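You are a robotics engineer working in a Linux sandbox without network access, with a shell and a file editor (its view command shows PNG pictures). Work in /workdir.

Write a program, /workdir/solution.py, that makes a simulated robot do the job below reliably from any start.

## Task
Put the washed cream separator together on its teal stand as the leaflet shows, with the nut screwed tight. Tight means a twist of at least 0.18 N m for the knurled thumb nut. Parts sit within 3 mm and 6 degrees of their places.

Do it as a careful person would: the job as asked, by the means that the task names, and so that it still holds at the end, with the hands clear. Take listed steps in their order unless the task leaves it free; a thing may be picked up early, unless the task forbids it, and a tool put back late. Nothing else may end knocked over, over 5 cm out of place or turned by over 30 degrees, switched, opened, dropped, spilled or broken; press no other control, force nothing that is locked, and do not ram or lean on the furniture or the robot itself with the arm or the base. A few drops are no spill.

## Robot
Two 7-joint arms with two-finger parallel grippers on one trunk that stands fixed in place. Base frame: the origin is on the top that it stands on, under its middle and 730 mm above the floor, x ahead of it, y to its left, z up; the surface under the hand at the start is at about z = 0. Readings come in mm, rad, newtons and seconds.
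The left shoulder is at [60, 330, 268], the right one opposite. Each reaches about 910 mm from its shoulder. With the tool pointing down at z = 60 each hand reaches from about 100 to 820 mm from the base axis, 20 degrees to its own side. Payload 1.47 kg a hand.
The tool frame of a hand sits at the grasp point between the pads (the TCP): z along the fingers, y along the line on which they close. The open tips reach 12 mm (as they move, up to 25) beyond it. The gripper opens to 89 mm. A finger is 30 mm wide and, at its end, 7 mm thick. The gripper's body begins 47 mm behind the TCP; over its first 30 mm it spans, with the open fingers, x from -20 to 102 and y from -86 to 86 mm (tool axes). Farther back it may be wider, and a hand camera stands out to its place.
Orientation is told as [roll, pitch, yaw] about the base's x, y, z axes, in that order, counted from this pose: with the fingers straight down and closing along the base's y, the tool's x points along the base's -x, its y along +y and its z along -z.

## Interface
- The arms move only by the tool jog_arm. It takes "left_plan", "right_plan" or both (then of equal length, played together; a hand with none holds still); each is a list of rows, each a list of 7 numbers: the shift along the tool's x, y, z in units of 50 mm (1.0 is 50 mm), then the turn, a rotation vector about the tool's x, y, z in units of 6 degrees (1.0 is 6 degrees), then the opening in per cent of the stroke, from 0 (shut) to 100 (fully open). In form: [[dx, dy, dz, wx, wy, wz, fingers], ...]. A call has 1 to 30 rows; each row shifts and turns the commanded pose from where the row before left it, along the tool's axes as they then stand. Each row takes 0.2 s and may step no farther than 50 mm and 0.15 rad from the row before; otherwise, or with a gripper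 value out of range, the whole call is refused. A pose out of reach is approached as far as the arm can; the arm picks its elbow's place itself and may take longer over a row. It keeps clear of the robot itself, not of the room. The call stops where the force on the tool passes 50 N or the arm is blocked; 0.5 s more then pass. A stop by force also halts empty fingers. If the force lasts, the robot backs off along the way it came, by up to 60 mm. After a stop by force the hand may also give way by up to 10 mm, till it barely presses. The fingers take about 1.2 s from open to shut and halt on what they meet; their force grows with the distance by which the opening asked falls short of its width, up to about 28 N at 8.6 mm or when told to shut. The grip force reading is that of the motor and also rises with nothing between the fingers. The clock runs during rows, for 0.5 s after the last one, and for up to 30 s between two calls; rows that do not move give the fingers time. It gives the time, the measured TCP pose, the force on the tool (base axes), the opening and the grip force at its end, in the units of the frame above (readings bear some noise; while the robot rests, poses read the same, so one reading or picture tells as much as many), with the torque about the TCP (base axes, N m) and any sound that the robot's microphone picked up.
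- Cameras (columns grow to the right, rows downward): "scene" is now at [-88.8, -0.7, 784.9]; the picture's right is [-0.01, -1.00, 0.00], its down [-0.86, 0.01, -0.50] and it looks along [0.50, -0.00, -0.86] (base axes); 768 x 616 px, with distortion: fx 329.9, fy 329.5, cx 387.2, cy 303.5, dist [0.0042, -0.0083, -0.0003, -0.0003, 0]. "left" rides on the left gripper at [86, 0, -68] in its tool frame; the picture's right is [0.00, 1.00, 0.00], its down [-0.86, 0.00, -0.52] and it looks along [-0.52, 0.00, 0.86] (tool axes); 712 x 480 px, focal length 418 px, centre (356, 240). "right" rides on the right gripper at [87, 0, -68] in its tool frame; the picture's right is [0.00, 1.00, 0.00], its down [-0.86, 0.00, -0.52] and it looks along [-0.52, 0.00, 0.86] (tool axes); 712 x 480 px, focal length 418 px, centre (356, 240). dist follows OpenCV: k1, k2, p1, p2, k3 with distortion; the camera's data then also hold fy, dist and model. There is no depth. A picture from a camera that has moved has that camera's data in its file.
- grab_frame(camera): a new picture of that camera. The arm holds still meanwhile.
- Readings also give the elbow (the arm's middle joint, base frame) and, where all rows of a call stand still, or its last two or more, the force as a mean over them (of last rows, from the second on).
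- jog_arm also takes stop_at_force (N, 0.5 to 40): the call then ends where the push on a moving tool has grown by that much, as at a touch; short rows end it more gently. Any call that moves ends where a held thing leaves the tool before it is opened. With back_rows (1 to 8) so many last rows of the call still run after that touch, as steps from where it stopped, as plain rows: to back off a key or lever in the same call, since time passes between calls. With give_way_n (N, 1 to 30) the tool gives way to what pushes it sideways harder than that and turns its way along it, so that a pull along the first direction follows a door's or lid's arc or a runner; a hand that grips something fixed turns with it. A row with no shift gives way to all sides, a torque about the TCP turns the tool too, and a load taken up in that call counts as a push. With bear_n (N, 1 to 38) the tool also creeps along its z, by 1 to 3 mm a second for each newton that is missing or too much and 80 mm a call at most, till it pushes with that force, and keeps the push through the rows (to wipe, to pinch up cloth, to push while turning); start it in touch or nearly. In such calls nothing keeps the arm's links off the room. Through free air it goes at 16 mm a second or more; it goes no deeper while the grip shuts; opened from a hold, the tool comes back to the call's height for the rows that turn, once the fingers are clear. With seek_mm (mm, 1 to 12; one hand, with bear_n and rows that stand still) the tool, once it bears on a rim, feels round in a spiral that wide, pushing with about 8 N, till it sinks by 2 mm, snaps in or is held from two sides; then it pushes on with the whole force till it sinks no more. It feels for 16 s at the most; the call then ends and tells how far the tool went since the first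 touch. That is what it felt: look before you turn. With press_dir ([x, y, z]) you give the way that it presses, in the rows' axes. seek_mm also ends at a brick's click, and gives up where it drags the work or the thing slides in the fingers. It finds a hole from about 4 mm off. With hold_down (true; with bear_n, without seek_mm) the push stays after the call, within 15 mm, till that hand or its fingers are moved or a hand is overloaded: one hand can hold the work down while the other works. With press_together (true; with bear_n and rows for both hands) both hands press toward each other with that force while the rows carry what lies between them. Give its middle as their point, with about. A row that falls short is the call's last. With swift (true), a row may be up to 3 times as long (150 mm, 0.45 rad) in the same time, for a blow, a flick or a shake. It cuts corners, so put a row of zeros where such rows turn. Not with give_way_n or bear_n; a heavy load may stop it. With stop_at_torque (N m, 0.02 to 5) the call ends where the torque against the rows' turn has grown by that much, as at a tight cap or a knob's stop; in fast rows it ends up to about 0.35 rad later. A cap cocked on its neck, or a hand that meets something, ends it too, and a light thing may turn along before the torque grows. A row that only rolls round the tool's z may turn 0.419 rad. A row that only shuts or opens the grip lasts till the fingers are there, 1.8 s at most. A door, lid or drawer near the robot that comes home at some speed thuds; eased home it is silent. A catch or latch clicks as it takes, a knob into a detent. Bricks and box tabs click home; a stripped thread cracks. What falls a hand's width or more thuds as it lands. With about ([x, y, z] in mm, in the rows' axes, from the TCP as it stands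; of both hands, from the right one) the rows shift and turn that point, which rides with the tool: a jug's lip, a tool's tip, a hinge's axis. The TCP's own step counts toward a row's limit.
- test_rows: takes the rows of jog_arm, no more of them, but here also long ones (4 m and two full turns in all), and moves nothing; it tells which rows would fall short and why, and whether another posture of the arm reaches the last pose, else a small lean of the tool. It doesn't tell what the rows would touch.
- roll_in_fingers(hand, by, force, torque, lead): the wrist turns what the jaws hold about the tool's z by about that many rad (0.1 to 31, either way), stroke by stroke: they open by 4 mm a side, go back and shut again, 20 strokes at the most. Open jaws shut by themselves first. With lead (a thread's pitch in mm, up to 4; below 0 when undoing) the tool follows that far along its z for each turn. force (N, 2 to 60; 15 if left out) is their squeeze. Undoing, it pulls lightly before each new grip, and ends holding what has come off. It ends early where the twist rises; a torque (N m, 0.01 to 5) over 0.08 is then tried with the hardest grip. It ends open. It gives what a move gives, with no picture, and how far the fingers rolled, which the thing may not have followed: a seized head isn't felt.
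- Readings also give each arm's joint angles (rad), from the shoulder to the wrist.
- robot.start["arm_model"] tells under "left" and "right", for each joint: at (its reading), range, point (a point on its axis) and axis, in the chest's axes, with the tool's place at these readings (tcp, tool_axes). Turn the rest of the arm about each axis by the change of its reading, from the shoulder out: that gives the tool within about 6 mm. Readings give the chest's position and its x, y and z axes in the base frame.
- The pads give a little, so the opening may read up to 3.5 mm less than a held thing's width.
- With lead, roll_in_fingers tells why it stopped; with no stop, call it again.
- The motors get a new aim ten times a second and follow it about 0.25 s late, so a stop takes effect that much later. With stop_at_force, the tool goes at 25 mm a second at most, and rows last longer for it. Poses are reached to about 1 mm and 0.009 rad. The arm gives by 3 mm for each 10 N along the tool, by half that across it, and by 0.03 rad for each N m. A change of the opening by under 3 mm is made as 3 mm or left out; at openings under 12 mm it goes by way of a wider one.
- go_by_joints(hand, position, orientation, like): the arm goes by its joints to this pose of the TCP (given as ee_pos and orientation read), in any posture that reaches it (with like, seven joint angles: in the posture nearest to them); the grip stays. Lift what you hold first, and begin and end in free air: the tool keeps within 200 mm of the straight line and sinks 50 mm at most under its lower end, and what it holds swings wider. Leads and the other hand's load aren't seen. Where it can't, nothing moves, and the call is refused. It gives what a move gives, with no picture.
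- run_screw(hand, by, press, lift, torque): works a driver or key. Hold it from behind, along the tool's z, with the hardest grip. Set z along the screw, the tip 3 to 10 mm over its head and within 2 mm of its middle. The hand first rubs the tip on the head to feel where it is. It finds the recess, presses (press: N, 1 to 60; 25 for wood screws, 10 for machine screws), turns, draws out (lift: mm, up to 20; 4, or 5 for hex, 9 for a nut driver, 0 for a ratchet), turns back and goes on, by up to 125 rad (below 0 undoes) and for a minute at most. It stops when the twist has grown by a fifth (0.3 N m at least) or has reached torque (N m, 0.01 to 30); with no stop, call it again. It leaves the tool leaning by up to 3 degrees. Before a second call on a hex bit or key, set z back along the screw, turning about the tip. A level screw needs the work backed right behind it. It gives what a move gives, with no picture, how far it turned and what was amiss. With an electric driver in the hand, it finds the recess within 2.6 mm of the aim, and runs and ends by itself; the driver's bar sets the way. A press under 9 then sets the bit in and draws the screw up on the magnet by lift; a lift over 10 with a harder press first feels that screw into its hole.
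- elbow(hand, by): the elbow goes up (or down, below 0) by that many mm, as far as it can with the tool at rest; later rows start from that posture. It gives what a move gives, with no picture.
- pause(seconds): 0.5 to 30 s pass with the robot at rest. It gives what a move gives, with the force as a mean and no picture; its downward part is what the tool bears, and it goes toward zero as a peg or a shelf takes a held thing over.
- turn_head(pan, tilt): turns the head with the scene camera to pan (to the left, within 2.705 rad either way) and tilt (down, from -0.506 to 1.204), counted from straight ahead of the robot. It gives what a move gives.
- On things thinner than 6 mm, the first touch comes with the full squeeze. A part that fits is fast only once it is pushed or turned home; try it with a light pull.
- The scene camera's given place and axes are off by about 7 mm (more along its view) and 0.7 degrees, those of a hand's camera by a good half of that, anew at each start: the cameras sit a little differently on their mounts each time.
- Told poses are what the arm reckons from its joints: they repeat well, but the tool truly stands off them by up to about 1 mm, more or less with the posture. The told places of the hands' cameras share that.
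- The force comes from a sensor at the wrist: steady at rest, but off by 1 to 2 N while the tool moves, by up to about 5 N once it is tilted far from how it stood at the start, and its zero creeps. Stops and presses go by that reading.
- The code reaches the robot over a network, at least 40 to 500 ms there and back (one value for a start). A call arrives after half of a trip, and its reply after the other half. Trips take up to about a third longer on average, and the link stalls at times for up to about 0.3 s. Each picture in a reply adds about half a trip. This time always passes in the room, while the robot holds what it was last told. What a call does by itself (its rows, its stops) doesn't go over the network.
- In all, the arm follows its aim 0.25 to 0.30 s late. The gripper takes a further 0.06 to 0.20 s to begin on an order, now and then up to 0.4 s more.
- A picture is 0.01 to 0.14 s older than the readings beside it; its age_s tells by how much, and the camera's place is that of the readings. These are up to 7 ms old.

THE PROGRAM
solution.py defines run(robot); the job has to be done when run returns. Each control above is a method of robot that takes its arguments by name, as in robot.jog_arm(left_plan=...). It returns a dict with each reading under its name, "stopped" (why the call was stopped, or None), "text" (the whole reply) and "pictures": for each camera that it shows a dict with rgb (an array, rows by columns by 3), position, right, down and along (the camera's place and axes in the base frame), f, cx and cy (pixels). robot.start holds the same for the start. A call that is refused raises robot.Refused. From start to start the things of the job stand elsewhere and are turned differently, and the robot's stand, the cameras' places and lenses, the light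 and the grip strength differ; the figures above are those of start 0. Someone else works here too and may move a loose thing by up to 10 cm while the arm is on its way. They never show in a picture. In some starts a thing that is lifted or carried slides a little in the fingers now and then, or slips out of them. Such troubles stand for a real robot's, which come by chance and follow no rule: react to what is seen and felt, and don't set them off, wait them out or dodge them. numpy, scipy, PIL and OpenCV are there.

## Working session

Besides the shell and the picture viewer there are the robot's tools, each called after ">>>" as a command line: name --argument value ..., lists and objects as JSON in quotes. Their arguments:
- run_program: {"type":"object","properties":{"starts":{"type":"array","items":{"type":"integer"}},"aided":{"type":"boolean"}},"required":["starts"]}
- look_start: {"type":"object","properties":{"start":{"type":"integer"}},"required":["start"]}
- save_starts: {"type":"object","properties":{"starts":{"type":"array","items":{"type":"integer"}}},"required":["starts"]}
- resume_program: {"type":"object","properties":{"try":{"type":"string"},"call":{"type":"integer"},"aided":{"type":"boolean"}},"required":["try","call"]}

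Start 0 reads:
clock: 0.0
left_ee_pos: [390.2, 31.1, 302.7]
left_orientation: [0.0, 0.0, 0.0]
left_ft_force: [0.0, 0.0, 0.0]
left_torque: [0.0, 0.0, 0.0]
left_gripper_width: 88.8
left_grasp_force: 0.1
left_joint angles: [0.658, -0.115, 0.073, 1.953, 0.009, 1.304, -2.414]
left_elbow: [72.0, 315.9, 565.1]
right_ee_pos: [370.6, -277.4, 323.4]
right_orientation: [0.0, 0.0, 0.002]
right_ft_force: [0.0, 0.0, 0.0]
right_torque: [0.0, 0.0, 0.0]
right_gripper_width: 88.8
right_grasp_force: 0.0
right_joint angles: [1.072, -0.745, -0.621, 2.257, -0.407, 1.532, -2.538]
right_elbow: [6.8, -491.9, 512.1]
chest position: [-0.0, 0.1, 268.2]
chest axes: [[1.0, 0.0004, 0.0], [-0.0004, 1.0, 0.0], [0.0, 0.0, 1.0]]
head pan, tilt: [-0.009, 1.042]
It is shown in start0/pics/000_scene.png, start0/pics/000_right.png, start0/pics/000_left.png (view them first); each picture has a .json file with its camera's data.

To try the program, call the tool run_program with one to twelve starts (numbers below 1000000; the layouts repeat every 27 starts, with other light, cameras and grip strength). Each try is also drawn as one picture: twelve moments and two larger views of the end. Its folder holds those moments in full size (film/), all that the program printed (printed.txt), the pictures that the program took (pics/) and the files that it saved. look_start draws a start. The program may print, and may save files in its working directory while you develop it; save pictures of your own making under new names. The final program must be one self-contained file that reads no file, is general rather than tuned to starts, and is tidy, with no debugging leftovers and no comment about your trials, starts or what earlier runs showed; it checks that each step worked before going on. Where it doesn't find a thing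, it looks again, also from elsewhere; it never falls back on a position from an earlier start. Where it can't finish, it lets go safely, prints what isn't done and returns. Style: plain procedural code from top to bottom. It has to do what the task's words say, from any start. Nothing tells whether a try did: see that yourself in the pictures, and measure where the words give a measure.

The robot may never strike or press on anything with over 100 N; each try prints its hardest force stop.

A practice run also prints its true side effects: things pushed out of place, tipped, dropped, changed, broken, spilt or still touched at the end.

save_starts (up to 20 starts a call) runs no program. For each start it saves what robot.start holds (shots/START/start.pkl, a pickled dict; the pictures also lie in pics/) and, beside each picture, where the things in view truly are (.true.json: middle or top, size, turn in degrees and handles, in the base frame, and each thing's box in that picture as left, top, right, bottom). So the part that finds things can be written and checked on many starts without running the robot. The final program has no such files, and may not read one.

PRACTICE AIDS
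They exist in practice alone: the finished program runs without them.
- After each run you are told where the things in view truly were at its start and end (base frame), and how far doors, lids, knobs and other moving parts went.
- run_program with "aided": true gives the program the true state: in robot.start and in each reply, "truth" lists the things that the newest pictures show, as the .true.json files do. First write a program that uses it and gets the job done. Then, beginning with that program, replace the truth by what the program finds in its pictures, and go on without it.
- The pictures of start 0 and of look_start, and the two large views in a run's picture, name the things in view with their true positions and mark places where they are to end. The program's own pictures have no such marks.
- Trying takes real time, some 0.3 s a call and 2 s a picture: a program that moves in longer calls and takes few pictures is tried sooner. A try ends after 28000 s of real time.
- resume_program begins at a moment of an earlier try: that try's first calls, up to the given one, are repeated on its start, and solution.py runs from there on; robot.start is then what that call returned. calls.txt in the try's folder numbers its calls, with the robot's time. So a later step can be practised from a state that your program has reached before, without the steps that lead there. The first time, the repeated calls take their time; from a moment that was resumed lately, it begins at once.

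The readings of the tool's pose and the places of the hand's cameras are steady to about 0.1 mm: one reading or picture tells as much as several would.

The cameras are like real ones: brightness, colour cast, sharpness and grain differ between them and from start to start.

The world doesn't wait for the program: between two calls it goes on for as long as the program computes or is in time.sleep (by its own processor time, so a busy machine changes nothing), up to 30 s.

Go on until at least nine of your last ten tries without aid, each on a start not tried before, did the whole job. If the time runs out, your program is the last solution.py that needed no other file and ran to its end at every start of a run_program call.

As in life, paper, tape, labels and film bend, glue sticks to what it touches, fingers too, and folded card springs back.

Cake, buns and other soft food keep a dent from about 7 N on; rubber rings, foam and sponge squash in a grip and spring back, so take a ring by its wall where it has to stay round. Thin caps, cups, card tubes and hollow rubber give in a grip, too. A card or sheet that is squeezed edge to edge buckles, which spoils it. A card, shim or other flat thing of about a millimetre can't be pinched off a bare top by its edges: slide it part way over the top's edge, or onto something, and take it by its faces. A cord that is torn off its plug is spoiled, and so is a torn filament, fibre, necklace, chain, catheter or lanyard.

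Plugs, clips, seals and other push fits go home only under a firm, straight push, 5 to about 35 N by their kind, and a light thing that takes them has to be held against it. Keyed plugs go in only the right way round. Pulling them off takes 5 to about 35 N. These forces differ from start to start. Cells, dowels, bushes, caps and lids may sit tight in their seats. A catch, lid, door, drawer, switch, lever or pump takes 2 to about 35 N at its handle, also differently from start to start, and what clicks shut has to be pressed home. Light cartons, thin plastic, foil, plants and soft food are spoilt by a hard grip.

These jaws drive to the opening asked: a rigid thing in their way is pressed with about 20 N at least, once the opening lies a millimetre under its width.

```bash
cd /workdir; ls -laR . | head -50; cat start0/pics/*.json; nproc; free -g; python3 -c "import cv2, scipy, numpy; print(cv2.__version__, scipy.__version__, numpy.__version__)"
```

```text
.:
total 16
drwxr-xr-x  4 agent agent 4096 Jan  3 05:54 .
drwxr-xr-x 22 root  root  4096 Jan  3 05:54 ..
drwxr-xr-x  2 agent agent 4096 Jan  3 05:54 pics
drwxr-xr-x  3 agent agent 4096 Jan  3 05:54 start0

./pics:
total 8
drwxr-xr-x 2 agent agent 4096 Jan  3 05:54 .
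drwxr-xr-x 4 agent agent 4096 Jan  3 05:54 ..

./start0:
total 12
drwxr-xr-x 3 agent agent 4096 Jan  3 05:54 .
drwxr-xr-x 4 agent agent 4096 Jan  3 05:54 ..
drwxr-xr-x 2 agent agent 4096 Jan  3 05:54 pics

./start0/pics:
total 1644
drwxr-xr-x 2 agent agent   4096 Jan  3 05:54 .
drwxr-xr-x 3 agent agent   4096 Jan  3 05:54 ..
-rw-r--r-- 1 agent agent    190 Jan  1  1970 000_left.json
-rw-r--r-- 1 agent agent 464082 Jan  1  1970 000_left.png
-rw-r--r-- 1 agent agent    194 Jan  1  1970 000_right.json
-rw-r--r-- 1 agent agent 529262 Jan  1  1970 000_right.png
-rw-r--r-- 1 agent agent    272 Jan  1  1970 000_scene.json
-rw-r--r-- 1 agent agent 663044 Jan  1  1970 000_scene.png
{"position": [303.7, 31.2, 370.8], "right": [0.001, 1.0, 0.0004], "down": [0.8564, -0.001, 0.5163], "along": [0.5163, -0.0002, -0.8564], "f": 417.5, "cx": 356.0, "cy": 240.0, "age_s": 0.028}{"position": [284.3, -277.8, 392.4], "right": [-0.0001, 1.0, 0.0005], "down": [0.8561, -0.0002, 0.5169], "along": [0.5169, 0.0006, -0.8561], "f": 417.5, "cx": 356.0, "cy": 240.0, "age_s": 0.056}{"position": [-88.8, -0.7, 784.9], "right": [-0.0077, -1.0, 0.0], "down": [-0.8632, 0.0066, -0.5048], "along": [0.5048, -0.0039, -0.8632], "f": 329.9, "cx": 387.2, "cy": 303.5, "fy": 329.5, "dist": [0.0042, -0.0083, -0.0003, -0.0003, 0], "model": "radial", "age_s": 0.041}2
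               total        used        free      shared  buff/cache   available
Mem:               3           0           3           0           0           3
Swap:              0           0           0
4.12.0 1.16.1 2.3.5
```

View /workdir/start0/pics/000_scene.png

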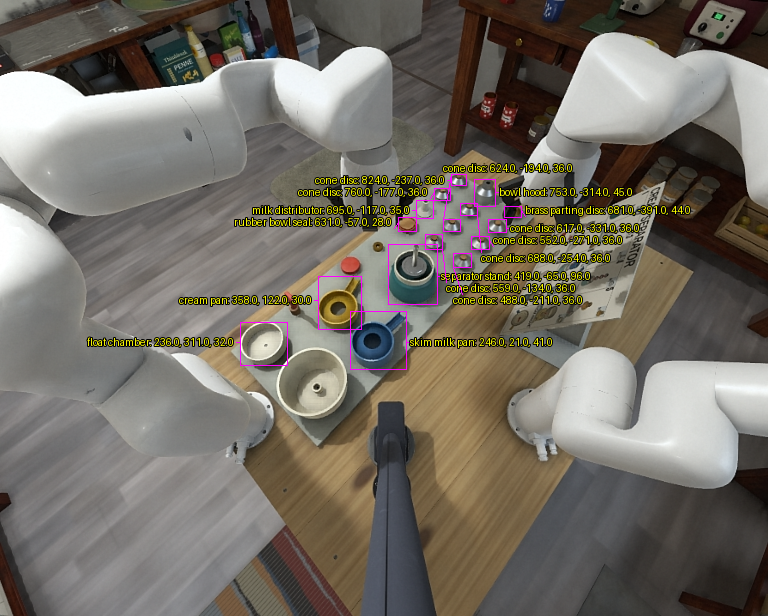

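View /workdir/start0/pics/000_right.png

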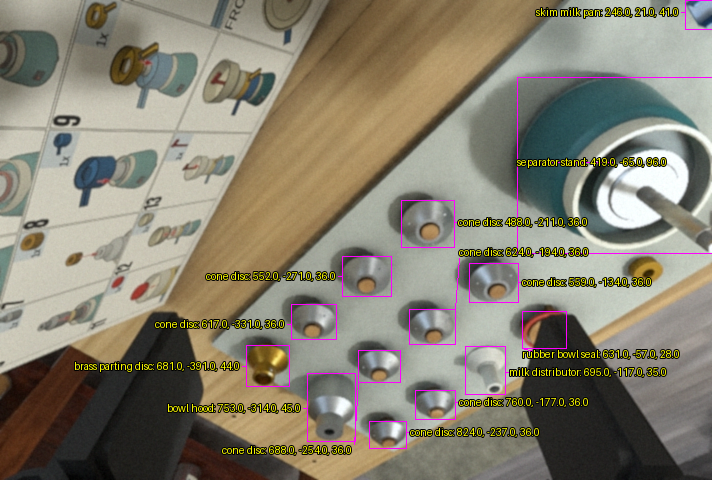

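View /workdir/start0/pics/000_left.png

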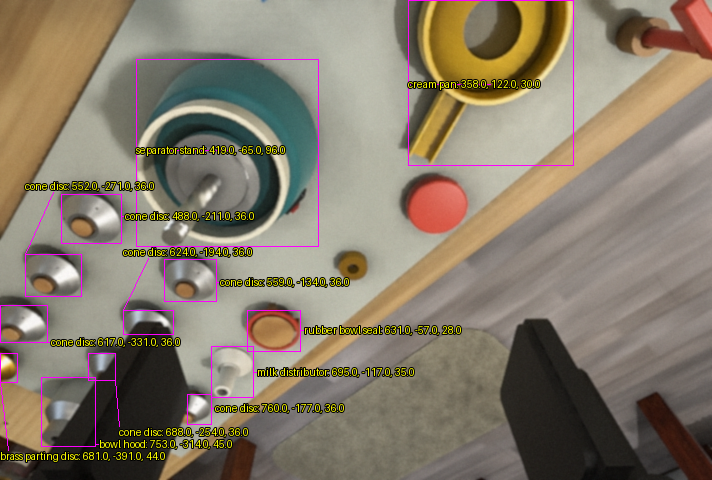

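>>> save_starts --starts '[0,1,2,3,4,5,6,7,8,9,10,11,12,13]'

```text
shots/0: start.pkl, pics/000_scene.true.json, pics/000_right.true.json, pics/000_left.true.json
shots/1: start.pkl, pics/000_scene.true.json, pics/000_right.true.json, pics/000_left.true.json
shots/2: start.pkl, pics/000_scene.true.json, pics/000_right.true.json, pics/000_left.true.json
shots/3: start.pkl, pics/000_scene.true.json, pics/000_right.true.json, pics/000_left.true.json
shots/4: start.pkl, pics/000_scene.true.json, pics/000_right.true.json, pics/000_left.true.json
shots/5: start.pkl, pics/000_scene.true.json, pics/000_right.true.json, pics/000_left.true.json
shots/6: start.pkl, pics/000_scene.true.json, pics/000_right.true.json, pics/000_left.true.json
shots/7: start.pkl, pics/000_scene.true.json, pics/000_right.true.json, pics/000_left.true.json
shots/8: start.pkl, pics/000_scene.true.json, pics/000_right.true.json, pics/000_left.true.json
shots/9: start.pkl, pics/000_scene.true.json, pics/000_right.true.json, pics/000_left.true.json
shots/10: start.pkl, pics/000_scene.true.json, pics/000_right.true.json, pics/000_left.true.json
shots/11: start.pkl, pics/000_scene.true.json, pics/000_right.true.json, pics/000_left.true.json
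shots/12: start.pkl, pics/000_scene.true.json, pics/000_right.true.json, pics/000_left.true.json
shots/13: start.pkl, pics/000_scene.true.json, pics/000_right.true.json, pics/000_left.true.json
```

>>> look_start --start 1

```text
clock: 0.0
left_ee_pos: [461.6, 31.6, 304.5]
left_orientation: [0.002, 0.0, 0.0]
left_ft_force: [0.0, 0.0, 0.0]
left_torque: [0.0, 0.0, 0.0]
left_gripper_width: 88.7
left_grasp_force: 0.1
left_joint angles: [0.511, 0.073, 0.134, 1.735, -0.01, 1.335, -2.494]
left_elbow: [120.9, 288.1, 555.9]
right_ee_pos: [278.5, -665.8, 304.2]
right_orientation: [0.0, 0.0, 0.0]
right_ft_force: [0.0, 0.0, 0.0]
right_torque: [0.0, 0.0, 0.0]
right_gripper_width: 88.7
right_grasp_force: 0.1
right_joint angles: [-1.471, -0.295, 0.415, 2.096, 0.12, 1.318, 2.039]
right_elbow: [76.9, -288.9, 561.9]
chest position: [-0.0, -0.0, 268.0]
chest axes: [[1.0, 0.0004, 0.0], [-0.0004, 1.0, 0.0], [0.0, 0.0, 1.0]]
head pan, tilt: [0.017, 1.028]
pictures: runs/002_start1/pics/000_scene.png, runs/002_start1/pics/000_right.png, runs/002_start1/pics/000_left.png
```

```bash
cd /workdir; cat shots/0/pics/000_scene.true.json | python3 -m json.tool --compact | sed 's/},/},\n/g'; python3 -c "
import pickle
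d=pickle.load(open('shots/0/start.pkl','rb'))
for k,v in d.items():
    if k=='pictures':
        for c,p in v.items(): print(c,{a:(b if a!='rgb' else b.shape) for a,b in p.items()})
    else: print(k,v)
"
```

```text
{"time_s":0.0,"things":[{"name":"separator stand","centre":[419.0,-65.0,96.0],"size":[136.0,136.0,167.0],"yaw":137.0,"tilt":0,"foot_top_z":[12.0,179.0],"box":[388,244,437,304]},
{"name":"rubber bowl seal","centre":[631.0,-57.0,28.0],"size":[59.0,59.0,3.0],"yaw":137.0,"tilt":0,"foot_top_z":[26.0,29.0],"box":[398,217,416,231]},
{"name":"milk distributor","centre":[695.0,-117.0,35.0],"size":[50.0,50.0,46.0],"yaw":137.0,"tilt":0,"foot_top_z":[12.0,58.0],"box":[416,200,433,218]},
{"name":"cone disc","centre":[760.0,-177.0,36.0],"size":[52.0,51.0,14.0],"yaw":137.0,"tilt":0,"foot_top_z":[29.0,43.0],"box":[434,188,450,200]},
{"name":"cone disc","centre":[824.0,-237.0,36.0],"size":[52.0,51.0,14.0],"yaw":137.0,"tilt":0,"foot_top_z":[29.0,43.0],"box":[451,174,466,185]},
{"name":"cone disc","centre":[559.0,-134.0,36.0],"size":[52.0,51.0,14.0],"yaw":137.0,"tilt":0,"foot_top_z":[29.0,43.0],"box":[425,234,442,249]},
{"name":"cone disc","centre":[624.0,-194.0,36.0],"size":[52.0,51.0,14.0],"yaw":137.0,"tilt":0,"foot_top_z":[29.0,43.0],"box":[443,219,460,231]},
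{"name":"cone disc","centre":[688.0,-254.0,36.0],"size":[52.0,51.0,14.0],"yaw":137.0,"tilt":0,"foot_top_z":[29.0,43.0],"box":[460,203,477,215]},
{"name":"cone disc","centre":[488.0,-211.0,36.0],"size":[52.0,51.0,14.0],"yaw":137.0,"tilt":0,"foot_top_z":[29.0,43.0],"box":[453,253,471,267]},
{"name":"cone disc","centre":[552.0,-271.0,36.0],"size":[52.0,51.0,14.0],"yaw":137.0,"tilt":0,"foot_top_z":[29.0,43.0],"box":[471,236,489,249]},
{"name":"cone disc","centre":[617.0,-331.0,36.0],"size":[52.0,51.0,14.0],"yaw":137.0,"tilt":0,"foot_top_z":[29.0,43.0],"box":[488,219,506,232]},
{"name":"brass parting disc","centre":[681.0,-391.0,44.0],"size":[52.0,51.0,29.0],"yaw":137.0,"tilt":0,"foot_top_z":[29.0,58.0],"box":[504,206,521,217]},
{"name":"bowl hood","centre":[753.0,-314.0,45.0],"size":[61.0,59.0,65.0],"yaw":137.0,"tilt":0,"foot_top_z":[12.0,77.0],"box":[474,179,495,206]},
{"name":"skim milk pan","centre":[246.0,21.0,41.0],"size":[163.0,102.0,58.0],"yaw":-43.0,"tilt":0,"foot_top_z":[12.0,70.0],"box":[350,311,406,369]},
{"name":"cream pan","centre":[358.0,122.0,30.0],"size":[163.0,102.0,36.0],"yaw":-23.0,"tilt":0,"foot_top_z":[12.0,48.0],"box":[318,276,361,329]},
{"name":"float chamber","centre":[236.0,311.0,32.0],"size":[102.0,102.0,40.0],"yaw":137.0,"tilt":0,"foot_top_z":[12.0,52.0],"box":[240,322,287,365]}]}
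stopped None
text clock: 0.0
left_ee_pos: [390.2, 31.1, 302.7]
left_orientation: [0.0, 0.0, 0.0]
left_ft_force: [0.0, 0.0, 0.0]
left_torque: [0.0, 0.0, 0.0]
left_gripper_width: 88.8
left_grasp_force: 0.1
left_joint angles: [0.658, -0.115, 0.073, 1.953, 0.009, 1.304, -2.414]
left_elbow: [72.0, 315.9, 565.1]
right_ee_pos: [370.6, -277.4, 323.4]
right_orientation: [0.0, 0.0, 0.002]
right_ft_force: [0.0, 0.0, 0.0]
right_torque: [0.0, 0.0, 0.0]
right_gripper_width: 88.8
right_grasp_force: 0.0
right_joint angles: [1.072, -0.745, -0.621, 2.257, -0.407, 1.532, -2.538]
right_elbow: [6.8, -491.9, 512.1]
chest position: [-0.0, 0.1, 268.2]
chest axes: [[1.0, 0.0004, 0.0], [-0.0004, 1.0, 0.0], [0.0, 0.0, 1.0]]
head pan, tilt: [-0.009, 1.042]
clock 0.0
left_ee_pos [390.2, 31.1, 302.7]
left_orientation [0.0, 0.0, 0.0]
left_ft_force [0.0, 0.0, 0.0]
left_torque [0.0, 0.0, 0.0]
left_gripper_width 88.8
left_grasp_force 0.1
left_joint angles [0.658, -0.115, 0.073, 1.953, 0.009, 1.304, -2.414]
left_elbow [72.0, 315.9, 565.1]
right_ee_pos [370.6, -277.4, 323.4]
right_orientation [0.0, 0.0, 0.002]
right_ft_force [0.0, 0.0, 0.0]
right_torque [0.0, 0.0, 0.0]
right_gripper_width 88.8
right_grasp_force 0.0
right_joint angles [1.072, -0.745, -0.621, 2.257, -0.407, 1.532, -2.538]
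right_elbow [6.8, -491.9, 512.1]
chest position [-0.0, 0.1, 268.2]
chest axes [[1.0, 0.0004, 0.0], [-0.0004, 1.0, 0.0], [0.0, 0.0, 1.0]]
head pan, tilt [-0.009, 1.042]
scene {'position': array([-8.880e+01, -7.000e-01,  7.849e+02]), 'right': array([-0.0077, -1.    ,  0.    ]), 'down': array([-0.8632,  0.0066, -0.5048]), 'along': array([ 0.5048, -0.0039, -0.8632]), 'f': 329.9, 'cx': 387.2, 'cy': 303.5, 'fy': 329.5, 'dist': array([ 0.0042, -0.0083, -0.0003, -0.0003,  0.    ]), 'model': 'radial', 'age_s': 0.041, 'rgb': (616, 768, 3)}
right {'position': array([ 284.3, -277.8,  392.4]), 'right': array([-1.e-04,  1.e+00,  5.e-04]), 'down': array([ 8.561e-01, -2.000e-04,  5.169e-01]), 'along': array([ 5.169e-01,  6.000e-04, -8.561e-01]), 'f': 417.5, 'cx': 356.0, 'cy': 240.0, 'age_s': 0.056, 'rgb': (480, 712, 3)}
left {'position': array([303.7,  31.2, 370.8]), 'right': array([1.e-03, 1.e+00, 4.e-04]), 'down': array([ 0.8564, -0.001 ,  0.5163]), 'along': array([ 5.163e-01, -2.000e-04, -8.564e-01]), 'f': 417.5, 'cx': 356.0, 'cy': 240.0, 'age_s': 0.028, 'rgb': (480, 712, 3)}
arm_model {'left': {'at': [0.65886, -0.11467, 0.07243, 1.95215, 0.0089, 1.30394, -2.41327], 'range': [[-3.05433, 3.05433], [-2.02458, 2.05949], [-3.05433, 3.05433], [-0.05236, 3.15905], [-3.05433, 3.05433], [-1.65806, 3.10669], [-3.05433, 3.05433]], 'point': [[60.0, 330.0, 0.0], [60.0, 330.0, 0.0], [33.5, 350.5, 291.1], [72.3, 315.7, 297.1], [333.6, 81.6, 281.5], [333.6, 81.6, 281.5], [390.3, 31.0, 184.5]], 'axis': [[0.0, 0.0, -1.0], [0.6122, 0.7907, 0.0], [0.0905, -0.07, -0.9934], [0.6675, 0.7446, 0.0083], [-0.7197, 0.6422, 0.2639], [0.6658, 0.7462, -0.0003], [0.0002, 0.0001, 1.0]], 'slides': [False, False, False, False, False, False, False], 'tcp': [390.3, 31.0, 34.7], 'tool_axes': [[-1.0, 0.0002, 0.0002], [0.0002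, 1.0, -0.0001], [-0.0002, -0.0001, -1.0]]}, 'right': {'at': [1.07233, -0.7456, -0.62046, 2.25601, -0.40614, 1.53275, -2.53719], 'range': [[-3.05433, 3.05433], [-2.02458, 2.05949], [-3.05433, 3.05433], [-0.05236, 3.15905], [-3.05433, 3.05433], [-1.65806, 3.10669], [-3.05433, 3.05433]], 'point': [[60.0, -330.0, 0.0], [60.0, -330.0, 0.0], [-35.0, -504.6, 215.3], [6.8, -491.6, 244.3], [307.9, -320.6, 302.5], [307.9, -320.6, 302.5], [370.4, -277.4, 205.6]], 'axis': [[0.0, 0.0, 1.0], [-0.8783, 0.478, 0.0], [-0.3243, -0.5959, 0.7347], [-0.5104, 0.7641, 0.3945], [0.8219, 0.5684, -0.0376], [-0.5688, 0.8225, -0.0003], [0.0005, -0.0001, -1.0]], 'slides': [False, False, False, False, False, False, False], 'tcp': [370.5, -277.4, 55.8], 'tool_axes': [[-1.0, -0.0006, -0.0005], [-0.0006, 1.0, -0.0001], [0.0005, -0.0001, -1.0]]}}
```

View /workdir/runs/002_start1/pics/000_scene.png

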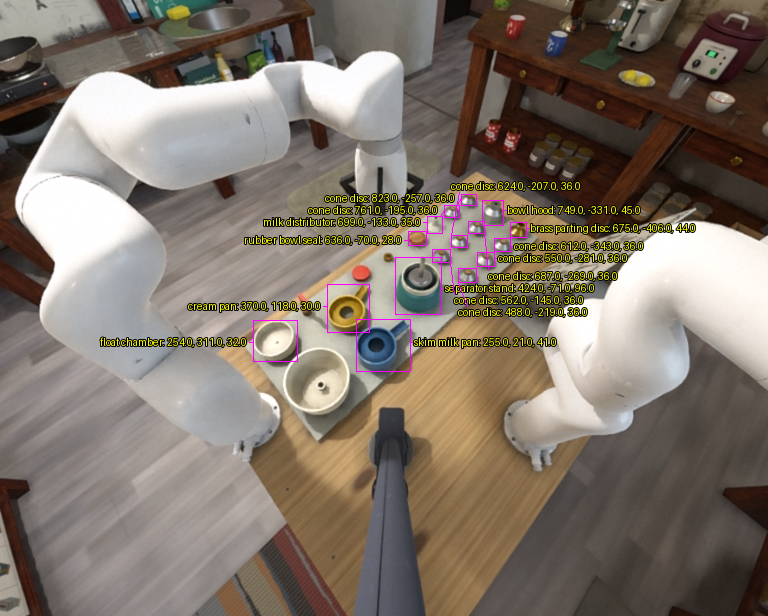

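>>> save_starts --starts '[14,15,16,17,18,19,20,21,22,23,24,25,26]'

```text
shots/14: start.pkl, pics/000_scene.true.json, pics/000_right.true.json, pics/000_left.true.json
shots/15: start.pkl, pics/000_scene.true.json, pics/000_right.true.json, pics/000_left.true.json
shots/16: start.pkl, pics/000_scene.true.json, pics/000_right.true.json, pics/000_left.true.json
shots/17: start.pkl, pics/000_scene.true.json, pics/000_right.true.json, pics/000_left.true.json
shots/18: start.pkl, pics/000_scene.true.json, pics/000_right.true.json, pics/000_left.true.json
shots/19: start.pkl, pics/000_scene.true.json, pics/000_right.true.json, pics/000_left.true.json
shots/20: start.pkl, pics/000_scene.true.json, pics/000_right.true.json, pics/000_left.true.json
shots/21: start.pkl, pics/000_scene.true.json, pics/000_right.true.json, pics/000_left.true.json
shots/22: start.pkl, pics/000_scene.true.json, pics/000_right.true.json, pics/000_left.true.json
shots/23: start.pkl, pics/000_scene.true.json, pics/000_right.true.json, pics/000_left.true.json
shots/24: start.pkl, pics/000_scene.true.json, pics/000_right.true.json, pics/000_left.true.json
shots/25: start.pkl, pics/000_scene.true.json, pics/000_right.true.json, pics/000_left.true.json
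shots/26: start.pkl, pics/000_scene.true.json, pics/000_right.true.json, pics/000_left.true.json
```

```bash
cd /workdir; mkdir -p dev; cat > dev/layouts.py <<'E'
import json,pickle,numpy as np,cv2
ims=[]
for s in range(27):
    d=pickle.load(open(f'shots/{s}/start.pkl','rb'))
    th={}
    for c in ['scene','left','right']:
        for t in json.load(open(f'shots/{s}/pics/000_{c}.true.json'))['things']:
            th[(t['name'],tuple(t['centre']))]=t
    st=[t for t in th.values() if t['name']=='separator stand'][0]
    a=np.radians(st['yaw']);R=np.array([[np.cos(a),np.sin(a)],[-np.sin(a),np.cos(a)]])
    print(s,st['centre'],st['size'],st['yaw'],st['foot_top_z'],d['left_ee_pos'],d['right_ee_pos'],d['left_orientation'],d['right_orientation'])
    print('   ',[(t['name'][:8],(R@(np.array(t['centre'][:2])-st['centre'][:2])).round().astype(int).tolist(),int((t['yaw']-st['yaw'])%360)) for t in th.values() if t is not st])
    ims.append(d['pictures']['scene']['rgb'][100:480,170:700])
for k in range(3):
    m=np.vstack([np.hstack(ims[k*9+i*3:k*9+i*3+3]) for i in range(3)])
    cv2.imwrite(f'dev/m{k}.png',m[...,::-1])
E
python3 dev/layouts.py
```

```text
0 [419.0, -65.0, 96.0] [136.0, 136.0, 167.0] 137.0 [12.0, 179.0] [390.2, 31.1, 302.7] [370.6, -277.4, 323.4] [0.0, 0.0, 0.0] [0.0, 0.0, 0.002]
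    [('rubber b', [-150, -150], 0), ('milk dis', [-237, -150], 0), ('cone dis', [-326, -151], 0), ('cone dis', [-414, -150], 0), ('cone dis', [-149, -45], 0), ('cone dis', [-238, -45], 0), ('cone dis', [-326, -45], 0), ('cone dis', [-150, 60], 0), ('cone dis', [-238, 60], 0), ('cone dis', [-326, 60], 0), ('brass pa', [-414, 60], 0), ('bowl hoo', [-414, -46], 0), ('skim mil', [185, 55], 180), ('cream pa', [172, -95], 200), ('float ch', [390, -150], 0)]
1 [424.0, -71.0, 96.0] [136.0, 136.0, 167.0] 135.0 [12.0, 179.0] [461.6, 31.6, 304.5] [278.5, -665.8, 304.2] [0.002, 0.0, 0.0] [0.0, 0.0, 0.0]
    [('rubber b', [-149, -151], 0), ('milk dis', [-238, -151], 0), ('cone dis', [-326, -151], 0), ('cone dis', [-414, -151], 0), ('cone dis', [-150, -45], 0), ('cone dis', [-238, -45], 0), ('cone dis', [-326, -46], 0), ('cone dis', [-150, 59], 0), ('cone dis', [-238, 59], 0), ('cone dis', [-325, 59], 0), ('brass pa', [-414, 59], 0), ('bowl hoo', [-414, -46], 0), ('skim mil', [185, 54], 180), ('cream pa', [172, -95], 200), ('float ch', [390, -150], 0)]
2 [440.0, -87.0, 96.0] [136.0, 136.0, 167.0] 132.0 [12.0, 179.0] [461.9, 28.5, 321.7] [368.8, -280.5, 324.3] [0.0, 0.0, 0.002] [0.002, -0.007, 0.002]
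    [('rubber b', [-149, -152], 0), ('milk dis', [-236, -152], 0), ('cone dis', [-325, -153], 0), ('cone dis', [-413, -153], 0), ('cone dis', [-149, -46], 0), ('cone dis', [-238, -47], 0), ('cone dis', [-325, -47], 0), ('cone dis', [-150, 59], 0), ('cone dis', [-238, 58], 0), ('cone dis', [-327, 57], 0), ('brass pa', [-414, 57], 0), ('bowl hoo', [-414, -49], 0), ('skim mil', [184, 56], 180), ('cream pa', [172, -94], 200), ('float ch', [391, -147], 0)]
3 [453.0, -80.0, 96.0] [136.0, 136.0, 167.0] 135.0 [12.0, 179.0] [382.0, 85.7, 332.3] [386.8, -254.0, 307.6] [0.0, 0.0, 0.0] [0.0, 0.0, 0.002]
    [('rubber b', [-151, -148], 0), ('milk dis', [-239, -148], 0), ('cone dis', [-327, -148], 0), ('cone dis', [-416, -147], 0), ('cone dis', [-151, -45], 0), ('cone dis', [-238, -43], 0), ('cone dis', [-327, -42], 0), ('cone dis', [-150, 61], 0), ('cone dis', [-238, 62], 0), ('cone dis', [-325, 62], 0), ('brass pa', [-414, 63], 0), ('bowl hoo', [-414, -42], 0), ('skim mil', [185, 54], 180), ('cream pa', [171, -96], 200), ('float ch', [389, -153], 0)]
4 [432.0, -62.0, 96.0] [136.0, 136.0, 167.0] 137.0 [12.0, 179.0] [484.3, 97.9, 348.1] [384.1, -258.4, 346.7] [0.0, 0.0, 0.001] [0.0, -0.002, 0.0]
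    [('rubber b', [-151, -149], 0), ('milk dis', [-239, -148], 0), ('cone dis', [-327, -148], 0), ('cone dis', [-415, -148], 0), ('cone dis', [-150, -43], 0), ('cone dis', [-239, -43], 0), ('cone dis', [-326, -43], 0), ('cone dis', [-149, 62], 0), ('cone dis', [-237, 62], 0), ('cone dis', [-325, 63], 0), ('brass pa', [-413, 63], 0), ('bowl hoo', [-415, -42], 0), ('skim mil', [185, 55], 180), ('cream pa', [171, -96], 200), ('float ch', [389, -152], 0)]
5 [431.0, -61.0, 96.0] [136.0, 136.0, 167.0] 135.0 [12.0, 179.0] [387.3, 55.5, 283.7] [411.2, -315.6, 295.8] [0.002, -0.004, -0.003] [0.0, 0.0, 0.0]
    [('rubber b', [-150, -151], 0), ('milk dis', [-238, -151], 0), ('cone dis', [-325, -151], 0), ('cone dis', [-414, -152], 0), ('cone dis', [-151, -46], 0), ('cone dis', [-238, -46], 0), ('cone dis', [-326, -46], 0), ('cone dis', [-151, 59], 0), ('cone dis', [-238, 59], 0), ('cone dis', [-326, 59], 0), ('brass pa', [-414, 58], 0), ('bowl hoo', [-414, -47], 0), ('skim mil', [184, 55], 180), ('cream pa', [172, -95], 200), ('float ch', [390, -148], 0)]
6 [456.0, -94.0, 96.0] [136.0, 136.0, 167.0] 134.0 [12.0, 179.0] [383.7, 77.5, 292.0] [387.2, -253.1, 306.8] [0.0, 0.0, 0.001] [0.0, -0.002, 0.002]
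    [('rubber b', [-150, -150], 0), ('milk dis', [-239, -149], 0), ('cone dis', [-326, -149], 0), ('cone dis', [-415, -149], 0), ('cone dis', [-150, -44], 0), ('cone dis', [-238, -44], 0), ('cone dis', [-326, -44], 0), ('cone dis', [-150, 61], 0), ('cone dis', [-237, 61], 0), ('cone dis', [-326, 62], 0), ('brass pa', [-413, 61], 0), ('bowl hoo', [-414, -43], 0), ('skim mil', [185, 55], 180), ('cream pa', [171, -96], 200), ('float ch', [389, -151], 0)]
7 [424.0, -72.0, 96.0] [136.0, 136.0, 167.0] 133.0 [12.0, 179.0] [461.4, 30.2, 339.8] [421.3, -322.3, 289.5] [0.0, 0.0, 0.0] [0.0, 0.0, 0.003]
    [('rubber b', [-150, -150], 0), ('milk dis', [-237, -151], 0), ('cone dis', [-326, -151], 0), ('cone dis', [-414, -151], 0), ('cone dis', [-150, -46], 0), ('cone dis', [-238, -46], 0), ('cone dis', [-326, -46], 0), ('cone dis', [-150, 59], 0), ('cone dis', [-238, 59], 0), ('cone dis', [-326, 59], 0), ('brass pa', [-414, 59], 0), ('bowl hoo', [-414, -46], 0), ('skim mil', [185, 55], 180), ('cream pa', [172, -96], 200), ('float ch', [390, -151], 0)]
8 [419.0, -61.0, 96.0] [136.0, 136.0, 167.0] 134.0 [12.0, 179.0] [385.0, 70.3, 295.2] [395.4, -341.3, 377.3] [0.0, 0.0, 0.002] [0.0, 0.0, 0.0]
    [('rubber b', [-152, -149], 0), ('milk dis', [-239, -148], 0), ('cone dis', [-328, -148], 0), ('cone dis', [-415, -147], 0), ('cone dis', [-151, -44], 0), ('cone dis', [-239, -43], 0), ('cone dis', [-327, -43], 0), ('cone dis', [-150, 61], 0), ('cone dis', [-238, 62], 0), ('cone dis', [-326, 63], 0), ('brass pa', [-414, 63], 0), ('bowl hoo', [-414, -42], 0), ('skim mil', [185, 53], 180), ('cream pa', [171, -97], 200), ('float ch', [388, -154], 0)]
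9 [444.0, -75.0, 96.0] [136.0, 136.0, 167.0] 136.0 [12.0, 179.0] [382.1, 87.0, 319.6] [472.5, -404.8, 322.9] [0.0, 0.0, 0.0] [0.0, 0.0, 0.002]
    [('rubber b', [-150, -149], 0), ('milk dis', [-238, -149], 0), ('cone dis', [-326, -149], 0), ('cone dis', [-415, -149], 0), ('cone dis', [-150, -45], 0), ('cone dis', [-238, -45], 0), ('cone dis', [-326, -44], 0), ('cone dis', [-150, 60], 0), ('cone dis', [-238, 61], 0), ('cone dis', [-326, 61], 0), ('brass pa', [-413, 61], 0), ('bowl hoo', [-414, -44], 0), ('skim mil', [185, 55], 180), ('cream pa', [172, -96], 200), ('float ch', [389, -151], 0)]
10 [428.0, -51.0, 96.0] [136.0, 136.0, 167.0] 135.0 [12.0, 179.0] [383.1, 81.1, 360.8] [404.1, -225.8, 312.1] [0.0, 0.0, 0.0] [0.0, 0.0, 0.0]
    [('rubber b', [-149, -151], 0), ('milk dis', [-237, -151], 0), ('cone dis', [-325, -152], 0), ('cone dis', [-413, -153], 0), ('cone dis', [-150, -45], 0), ('cone dis', [-238, -47], 0), ('cone dis', [-325, -47], 0), ('cone dis', [-150, 59], 0), ('cone dis', [-238, 59], 0), ('cone dis', [-327, 58], 0), ('brass pa', [-414, 58], 0), ('bowl hoo', [-414, -47], 0), ('skim mil', [185, 57], 180), ('cream pa', [173, -93], 200), ('float ch', [391, -146], 0)]
11 [456.0, -80.0, 96.0] [136.0, 136.0, 167.0] 135.0 [12.0, 179.0] [389.3, 40.0, 307.9] [389.4, -250.2, 346.6] [0.0, 0.0, 0.0] [0.0, 0.0, 0.0]
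    [('rubber b', [-151, -150], 0), ('milk dis', [-239, -148], 0), ('cone dis', [-327, -148], 0), ('cone dis', [-415, -148], 0), ('cone dis', [-151, -45], 0), ('cone dis', [-238, -45], 0), ('cone dis', [-327, -44], 0), ('cone dis', [-150, 61], 0), ('cone dis', [-238, 61], 0), ('cone dis', [-326, 62], 0), ('brass pa', [-414, 62], 0), ('bowl hoo', [-414, -44], 0), ('skim mil', [185, 54], 180), ('cream pa', [171, -96], 200), ('float ch', [389, -153], 0)]
12 [452.0, -91.0, 96.0] [136.0, 136.0, 167.0] 135.0 [12.0, 179.0] [490.0, 19.8, 333.3] [352.0, -300.5, 367.4] [0.0, 0.0, 0.002] [-0.002, 0.002, 0.002]
    [('rubber b', [-151, -148], 0), ('milk dis', [-239, -148], 0), ('cone dis', [-327, -147], 0), ('cone dis', [-415, -146], 0), ('cone dis', [-150, -44], 0), ('cone dis', [-238, -43], 0), ('cone dis', [-327, -42], 0), ('cone dis', [-149, 62], 0), ('cone dis', [-238, 62], 0), ('cone dis', [-325, 62], 0), ('brass pa', [-414, 63], 0), ('bowl hoo', [-414, -42], 0), ('skim mil', [185, 54], 180), ('cream pa', [171, -96], 200), ('float ch', [389, -153], 0)]
13 [425.0, -69.0, 96.0] [136.0, 136.0, 167.0] 133.0 [12.0, 179.0] [386.9, 61.5, 332.0] [369.6, -279.0, 305.9] [0.002, -0.002, 0.0] [0.0, 0.0, 0.0]
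    [('rubber b', [-151, -149], 0), ('milk dis', [-238, -148], 0), ('cone dis', [-327, -148], 0), ('cone dis', [-414, -147], 0), ('cone dis', [-151, -44], 0), ('cone dis', [-238, -44], 0), ('cone dis', [-326, -43], 0), ('cone dis', [-149, 61], 0), ('cone dis', [-238, 62], 0), ('cone dis', [-325, 62], 0), ('brass pa', [-413, 63], 0), ('bowl hoo', [-414, -42], 0), ('skim mil', [186, 54], 180), ('cream pa', [171, -97], 200), ('float ch', [389, -153], 0)]
14 [459.0, -94.0, 96.0] [136.0, 136.0, 167.0] 136.0 [12.0, 179.0] [462.5, 17.8, 388.5] [390.6, -249.6, 331.4] [0.0, 0.0, 0.0] [0.0, 0.0, -0.002]
    [('rubber b', [-151, -149], 0), ('milk dis', [-239, -149], 0), ('cone dis', [-326, -148], 0), ('cone dis', [-415, -148], 0), ('cone dis', [-151, -44], 0), ('cone dis', [-238, -44], 0), ('cone dis', [-327, -43], 0), ('cone dis', [-150, 61], 0), ('cone dis', [-238, 61], 0), ('cone dis', [-326, 62], 0), ('brass pa', [-414, 62], 0), ('bowl hoo', [-414, -43], 0), ('skim mil', [185, 55], 180), ('cream pa', [172, -96], 200), ('float ch', [389, -151], 0)]
15 [466.0, -107.0, 96.0] [136.0, 136.0, 167.0] 136.0 [12.0, 179.0] [319.0, 28.2, 392.0] [382.5, -260.5, 305.6] [0.0, 0.0, 0.0] [0.0, 0.0, 0.0]
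    [('rubber b', [-149, -151], 0), ('milk dis', [-237, -151], 0), ('cone dis', [-325, -151], 0), ('cone dis', [-414, -152], 0), ('cone dis', [-149, -45], 0), ('cone dis', [-238, -46], 0), ('cone dis', [-326, -47], 0), ('cone dis', [-150, 59], 0), ('cone dis', [-238, 59], 0), ('cone dis', [-326, 59], 0), ('brass pa', [-414, 57], 0), ('bowl hoo', [-414, -47], 0), ('skim mil', [185, 56], 180), ('cream pa', [172, -95], 200), ('float ch', [391, -148], 0)]
16 [457.0, -101.0, 96.0] [136.0, 136.0, 167.0] 134.0 [12.0, 179.0] [382.4, 83.2, 308.8] [415.3, -368.5, 328.9] [0.0, 0.0, 0.002] [0.002, -0.002, -0.001]
    [('rubber b', [-151, -149], 0), ('milk dis', [-239, -148], 0), ('cone dis', [-327, -149], 0), ('cone dis', [-415, -147], 0), ('cone dis', [-151, -44], 0), ('cone dis', [-238, -44], 0), ('cone dis', [-327, -43], 0), ('cone dis', [-150, 61], 0), ('cone dis', [-238, 62], 0), ('cone dis', [-326, 62], 0), ('brass pa', [-413, 63], 0), ('bowl hoo', [-414, -42], 0), ('skim mil', [185, 53], 180), ('cream pa', [171, -97], 200), ('float ch', [389, -153], 0)]
17 [464.0, -94.0, 96.0] [136.0, 136.0, 167.0] 136.0 [12.0, 179.0] [462.2, 22.8, 286.2] [406.0, -272.9, 368.7] [0.0, 0.0, 0.002] [0.002, 0.0, 0.002]
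    [('rubber b', [-150, -150], 0), ('milk dis', [-237, -151], 0), ('cone dis', [-325, -151], 0), ('cone dis', [-414, -152], 0), ('cone dis', [-150, -46], 0), ('cone dis', [-238, -46], 0), ('cone dis', [-326, -47], 0), ('cone dis', [-150, 59], 0), ('cone dis', [-239, 59], 0), ('cone dis', [-326, 59], 0), ('brass pa', [-415, 58], 0), ('bowl hoo', [-414, -47], 0), ('skim mil', [185, 56], 180), ('cream pa', [172, -94], 200), ('float ch', [391, -148], 0)]
18 [460.0, -99.0, 96.0] [136.0, 136.0, 167.0] 136.0 [12.0, 179.0] [386.3, 62.5, 320.7] [346.8, -306.5, 352.4] [0.0, 0.0, 0.0] [0.0, 0.0, 0.0]
    [('rubber b', [-150, -150], 0), ('milk dis', [-237, -150], 0), ('cone dis', [-326, -151], 0), ('cone dis', [-414, -152], 0), ('cone dis', [-150, -45], 0), ('cone dis', [-238, -45], 0), ('cone dis', [-325, -46], 0), ('cone dis', [-151, 60], 0), ('cone dis', [-238, 59], 0), ('cone dis', [-326, 59], 0), ('brass pa', [-414, 59], 0), ('bowl hoo', [-414, -47], 0), ('skim mil', [185, 56], 180), ('cream pa', [172, -94], 200), ('float ch', [391, -148], 0)]
19 [429.0, -73.0, 96.0] [136.0, 136.0, 167.0] 135.0 [12.0, 179.0] [383.9, 79.4, 390.4] [343.8, -309.7, 343.7] [0.002, 0.0, 0.002] [0.0, 0.0, 0.002]
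    [('rubber b', [-148, -151], 0), ('milk dis', [-237, -152], 0), ('cone dis', [-325, -152], 0), ('cone dis', [-413, -153], 0), ('cone dis', [-149, -46], 0), ('cone dis', [-238, -47], 0), ('cone dis', [-325, -47], 0), ('cone dis', [-150, 59], 0), ('cone dis', [-238, 58], 0), ('cone dis', [-326, 57], 0), ('brass pa', [-414, 57], 0), ('bowl hoo', [-413, -48], 0), ('skim mil', [185, 56], 180), ('cream pa', [173, -95], 200), ('float ch', [392, -147], 0)]
20 [432.0, -80.0, 96.0] [136.0, 136.0, 167.0] 137.0 [12.0, 179.0] [379.9, 95.7, 315.4] [327.1, -215.8, 379.3] [0.0, 0.0, 0.0] [0.0, 0.0, 0.0]
    [('rubber b', [-150, -150], 0), ('milk dis', [-239, -150], 0), ('cone dis', [-326, -150], 0), ('cone dis', [-414, -150], 0), ('cone dis', [-151, -45], 0), ('cone dis', [-239, -45], 0), ('cone dis', [-326, -45], 0), ('cone dis', [-151, 60], 0), ('cone dis', [-238, 61], 0), ('cone dis', [-327, 60], 0), ('brass pa', [-415, 60], 0), ('bowl hoo', [-415, -45], 0), ('skim mil', [184, 54], 180), ('cream pa', [171, -96], 200), ('float ch', [390, -151], 0)]
21 [439.0, -72.0, 96.0] [136.0, 136.0, 167.0] 134.0 [12.0, 179.0] [318.7, 27.1, 378.5] [384.2, -323.1, 333.6] [0.0, 0.0, 0.0] [0.0, 0.0, 0.0]
    [('rubber b', [-150, -150], 0), ('milk dis', [-239, -149], 0), ('cone dis', [-326, -149], 0), ('cone dis', [-414, -148], 0), ('cone dis', [-150, -44], 0), ('cone dis', [-238, -44], 0), ('cone dis', [-326, -44], 0), ('cone dis', [-149, 60], 0), ('cone dis', [-237, 61], 0), ('cone dis', [-325, 61], 0), ('brass pa', [-413, 61], 0), ('bowl hoo', [-414, -44], 0), ('skim mil', [185, 55], 180), ('cream pa', [172, -95], 200), ('float ch', [390, -152], 0)]
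22 [457.0, -89.0, 96.0] [136.0, 136.0, 167.0] 134.0 [12.0, 179.0] [461.3, 31.3, 374.9] [381.2, -262.4, 313.5] [0.002, -0.002, -0.002] [0.001, 0.0, 0.002]
    [('rubber b', [-149, -150], 0), ('milk dis', [-237, -151], 0), ('cone dis', [-325, -151], 0), ('cone dis', [-414, -151], 0), ('cone dis', [-150, -46], 0), ('cone dis', [-238, -46], 0), ('cone dis', [-325, -46], 0), ('cone dis', [-150, 60], 0), ('cone dis', [-237, 60], 0), ('cone dis', [-326, 59], 0), ('brass pa', [-414, 59], 0), ('bowl hoo', [-414, -45], 0), ('skim mil', [185, 55], 180), ('cream pa', [172, -95], 200), ('float ch', [391, -149], 0)]
23 [447.0, -95.0, 96.0] [136.0, 136.0, 167.0] 134.0 [12.0, 179.0] [318.0, 32.9, 370.2] [348.2, -304.7, 363.6] [-0.002, 0.0, -0.002] [0.001, 0.0, 0.0]
    [('rubber b', [-150, -151], 0), ('milk dis', [-238, -151], 0), ('cone dis', [-326, -151], 0), ('cone dis', [-414, -151], 0), ('cone dis', [-150, -46], 0), ('cone dis', [-238, -46], 0), ('cone dis', [-327, -46], 0), ('cone dis', [-150, 59], 0), ('cone dis', [-238, 59], 0), ('cone dis', [-326, 59], 0), ('brass pa', [-415, 59], 0), ('bowl hoo', [-414, -46], 0), ('skim mil', [185, 55], 180), ('cream pa', [172, -95], 200), ('float ch', [390, -150], 0)]
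24 [443.0, -59.0, 96.0] [136.0, 136.0, 167.0] 135.0 [12.0, 179.0] [455.9, 80.9, 369.7] [421.2, -267.4, 341.5] [0.0, 0.0, 0.002] [0.0, 0.0, 0.0]
    [('rubber b', [-151, -151], 0), ('milk dis', [-238, -151], 0), ('cone dis', [-326, -151], 0), ('cone dis', [-414, -151], 0), ('cone dis', [-150, -45], 0), ('cone dis', [-238, -46], 0), ('cone dis', [-327, -45], 0), ('cone dis', [-151, 60], 0), ('cone dis', [-239, 59], 0), ('cone dis', [-327, 59], 0), ('brass pa', [-415, 59], 0), ('bowl hoo', [-415, -46], 0), ('skim mil', [184, 55], 180), ('cream pa', [171, -95], 200), ('float ch', [390, -149], 0)]
25 [425.0, -73.0, 96.0] [136.0, 136.0, 167.0] 136.0 [12.0, 179.0] [384.3, 76.6, 361.0] [351.0, -302.5, 367.5] [0.0, 0.0, 0.002] [-0.001, -0.002, 0.0]
    [('rubber b', [-149, -151], 0), ('milk dis', [-236, -151], 0), ('cone dis', [-324, -152], 0), ('cone dis', [-412, -153], 0), ('cone dis', [-149, -45], 0), ('cone dis', [-237, -47], 0), ('cone dis', [-325, -47], 0), ('cone dis', [-150, 59], 0), ('cone dis', [-238, 58], 0), ('cone dis', [-326, 57], 0), ('brass pa', [-414, 57], 0), ('bowl hoo', [-414, -48], 0), ('skim mil', [184, 57], 180), ('cream pa', [172, -94], 200), ('float ch', [391, -146], 0)]
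26 [434.0, -61.0, 96.0] [136.0, 136.0, 167.0] 134.0 [12.0, 179.0] [317.4, 37.3, 372.0] [333.0, -207.2, 349.8] [0.002, -0.003, -0.004] [0.0, 0.0, -0.002]
    [('rubber b', [-151, -149], 0), ('milk dis', [-239, -148], 0), ('cone dis', [-327, -149], 0), ('cone dis', [-415, -148], 0), ('cone dis', [-151, -44], 0), ('cone dis', [-238, -44], 0), ('cone dis', [-327, -43], 0), ('cone dis', [-150, 61], 0), ('cone dis', [-238, 62], 0), ('cone dis', [-326, 62], 0), ('brass pa', [-414, 62], 0), ('bowl hoo', [-415, -43], 0), ('skim mil', [184, 54], 180), ('cream pa', [171, -97], 200), ('float ch', [389, -152], 0)]
```

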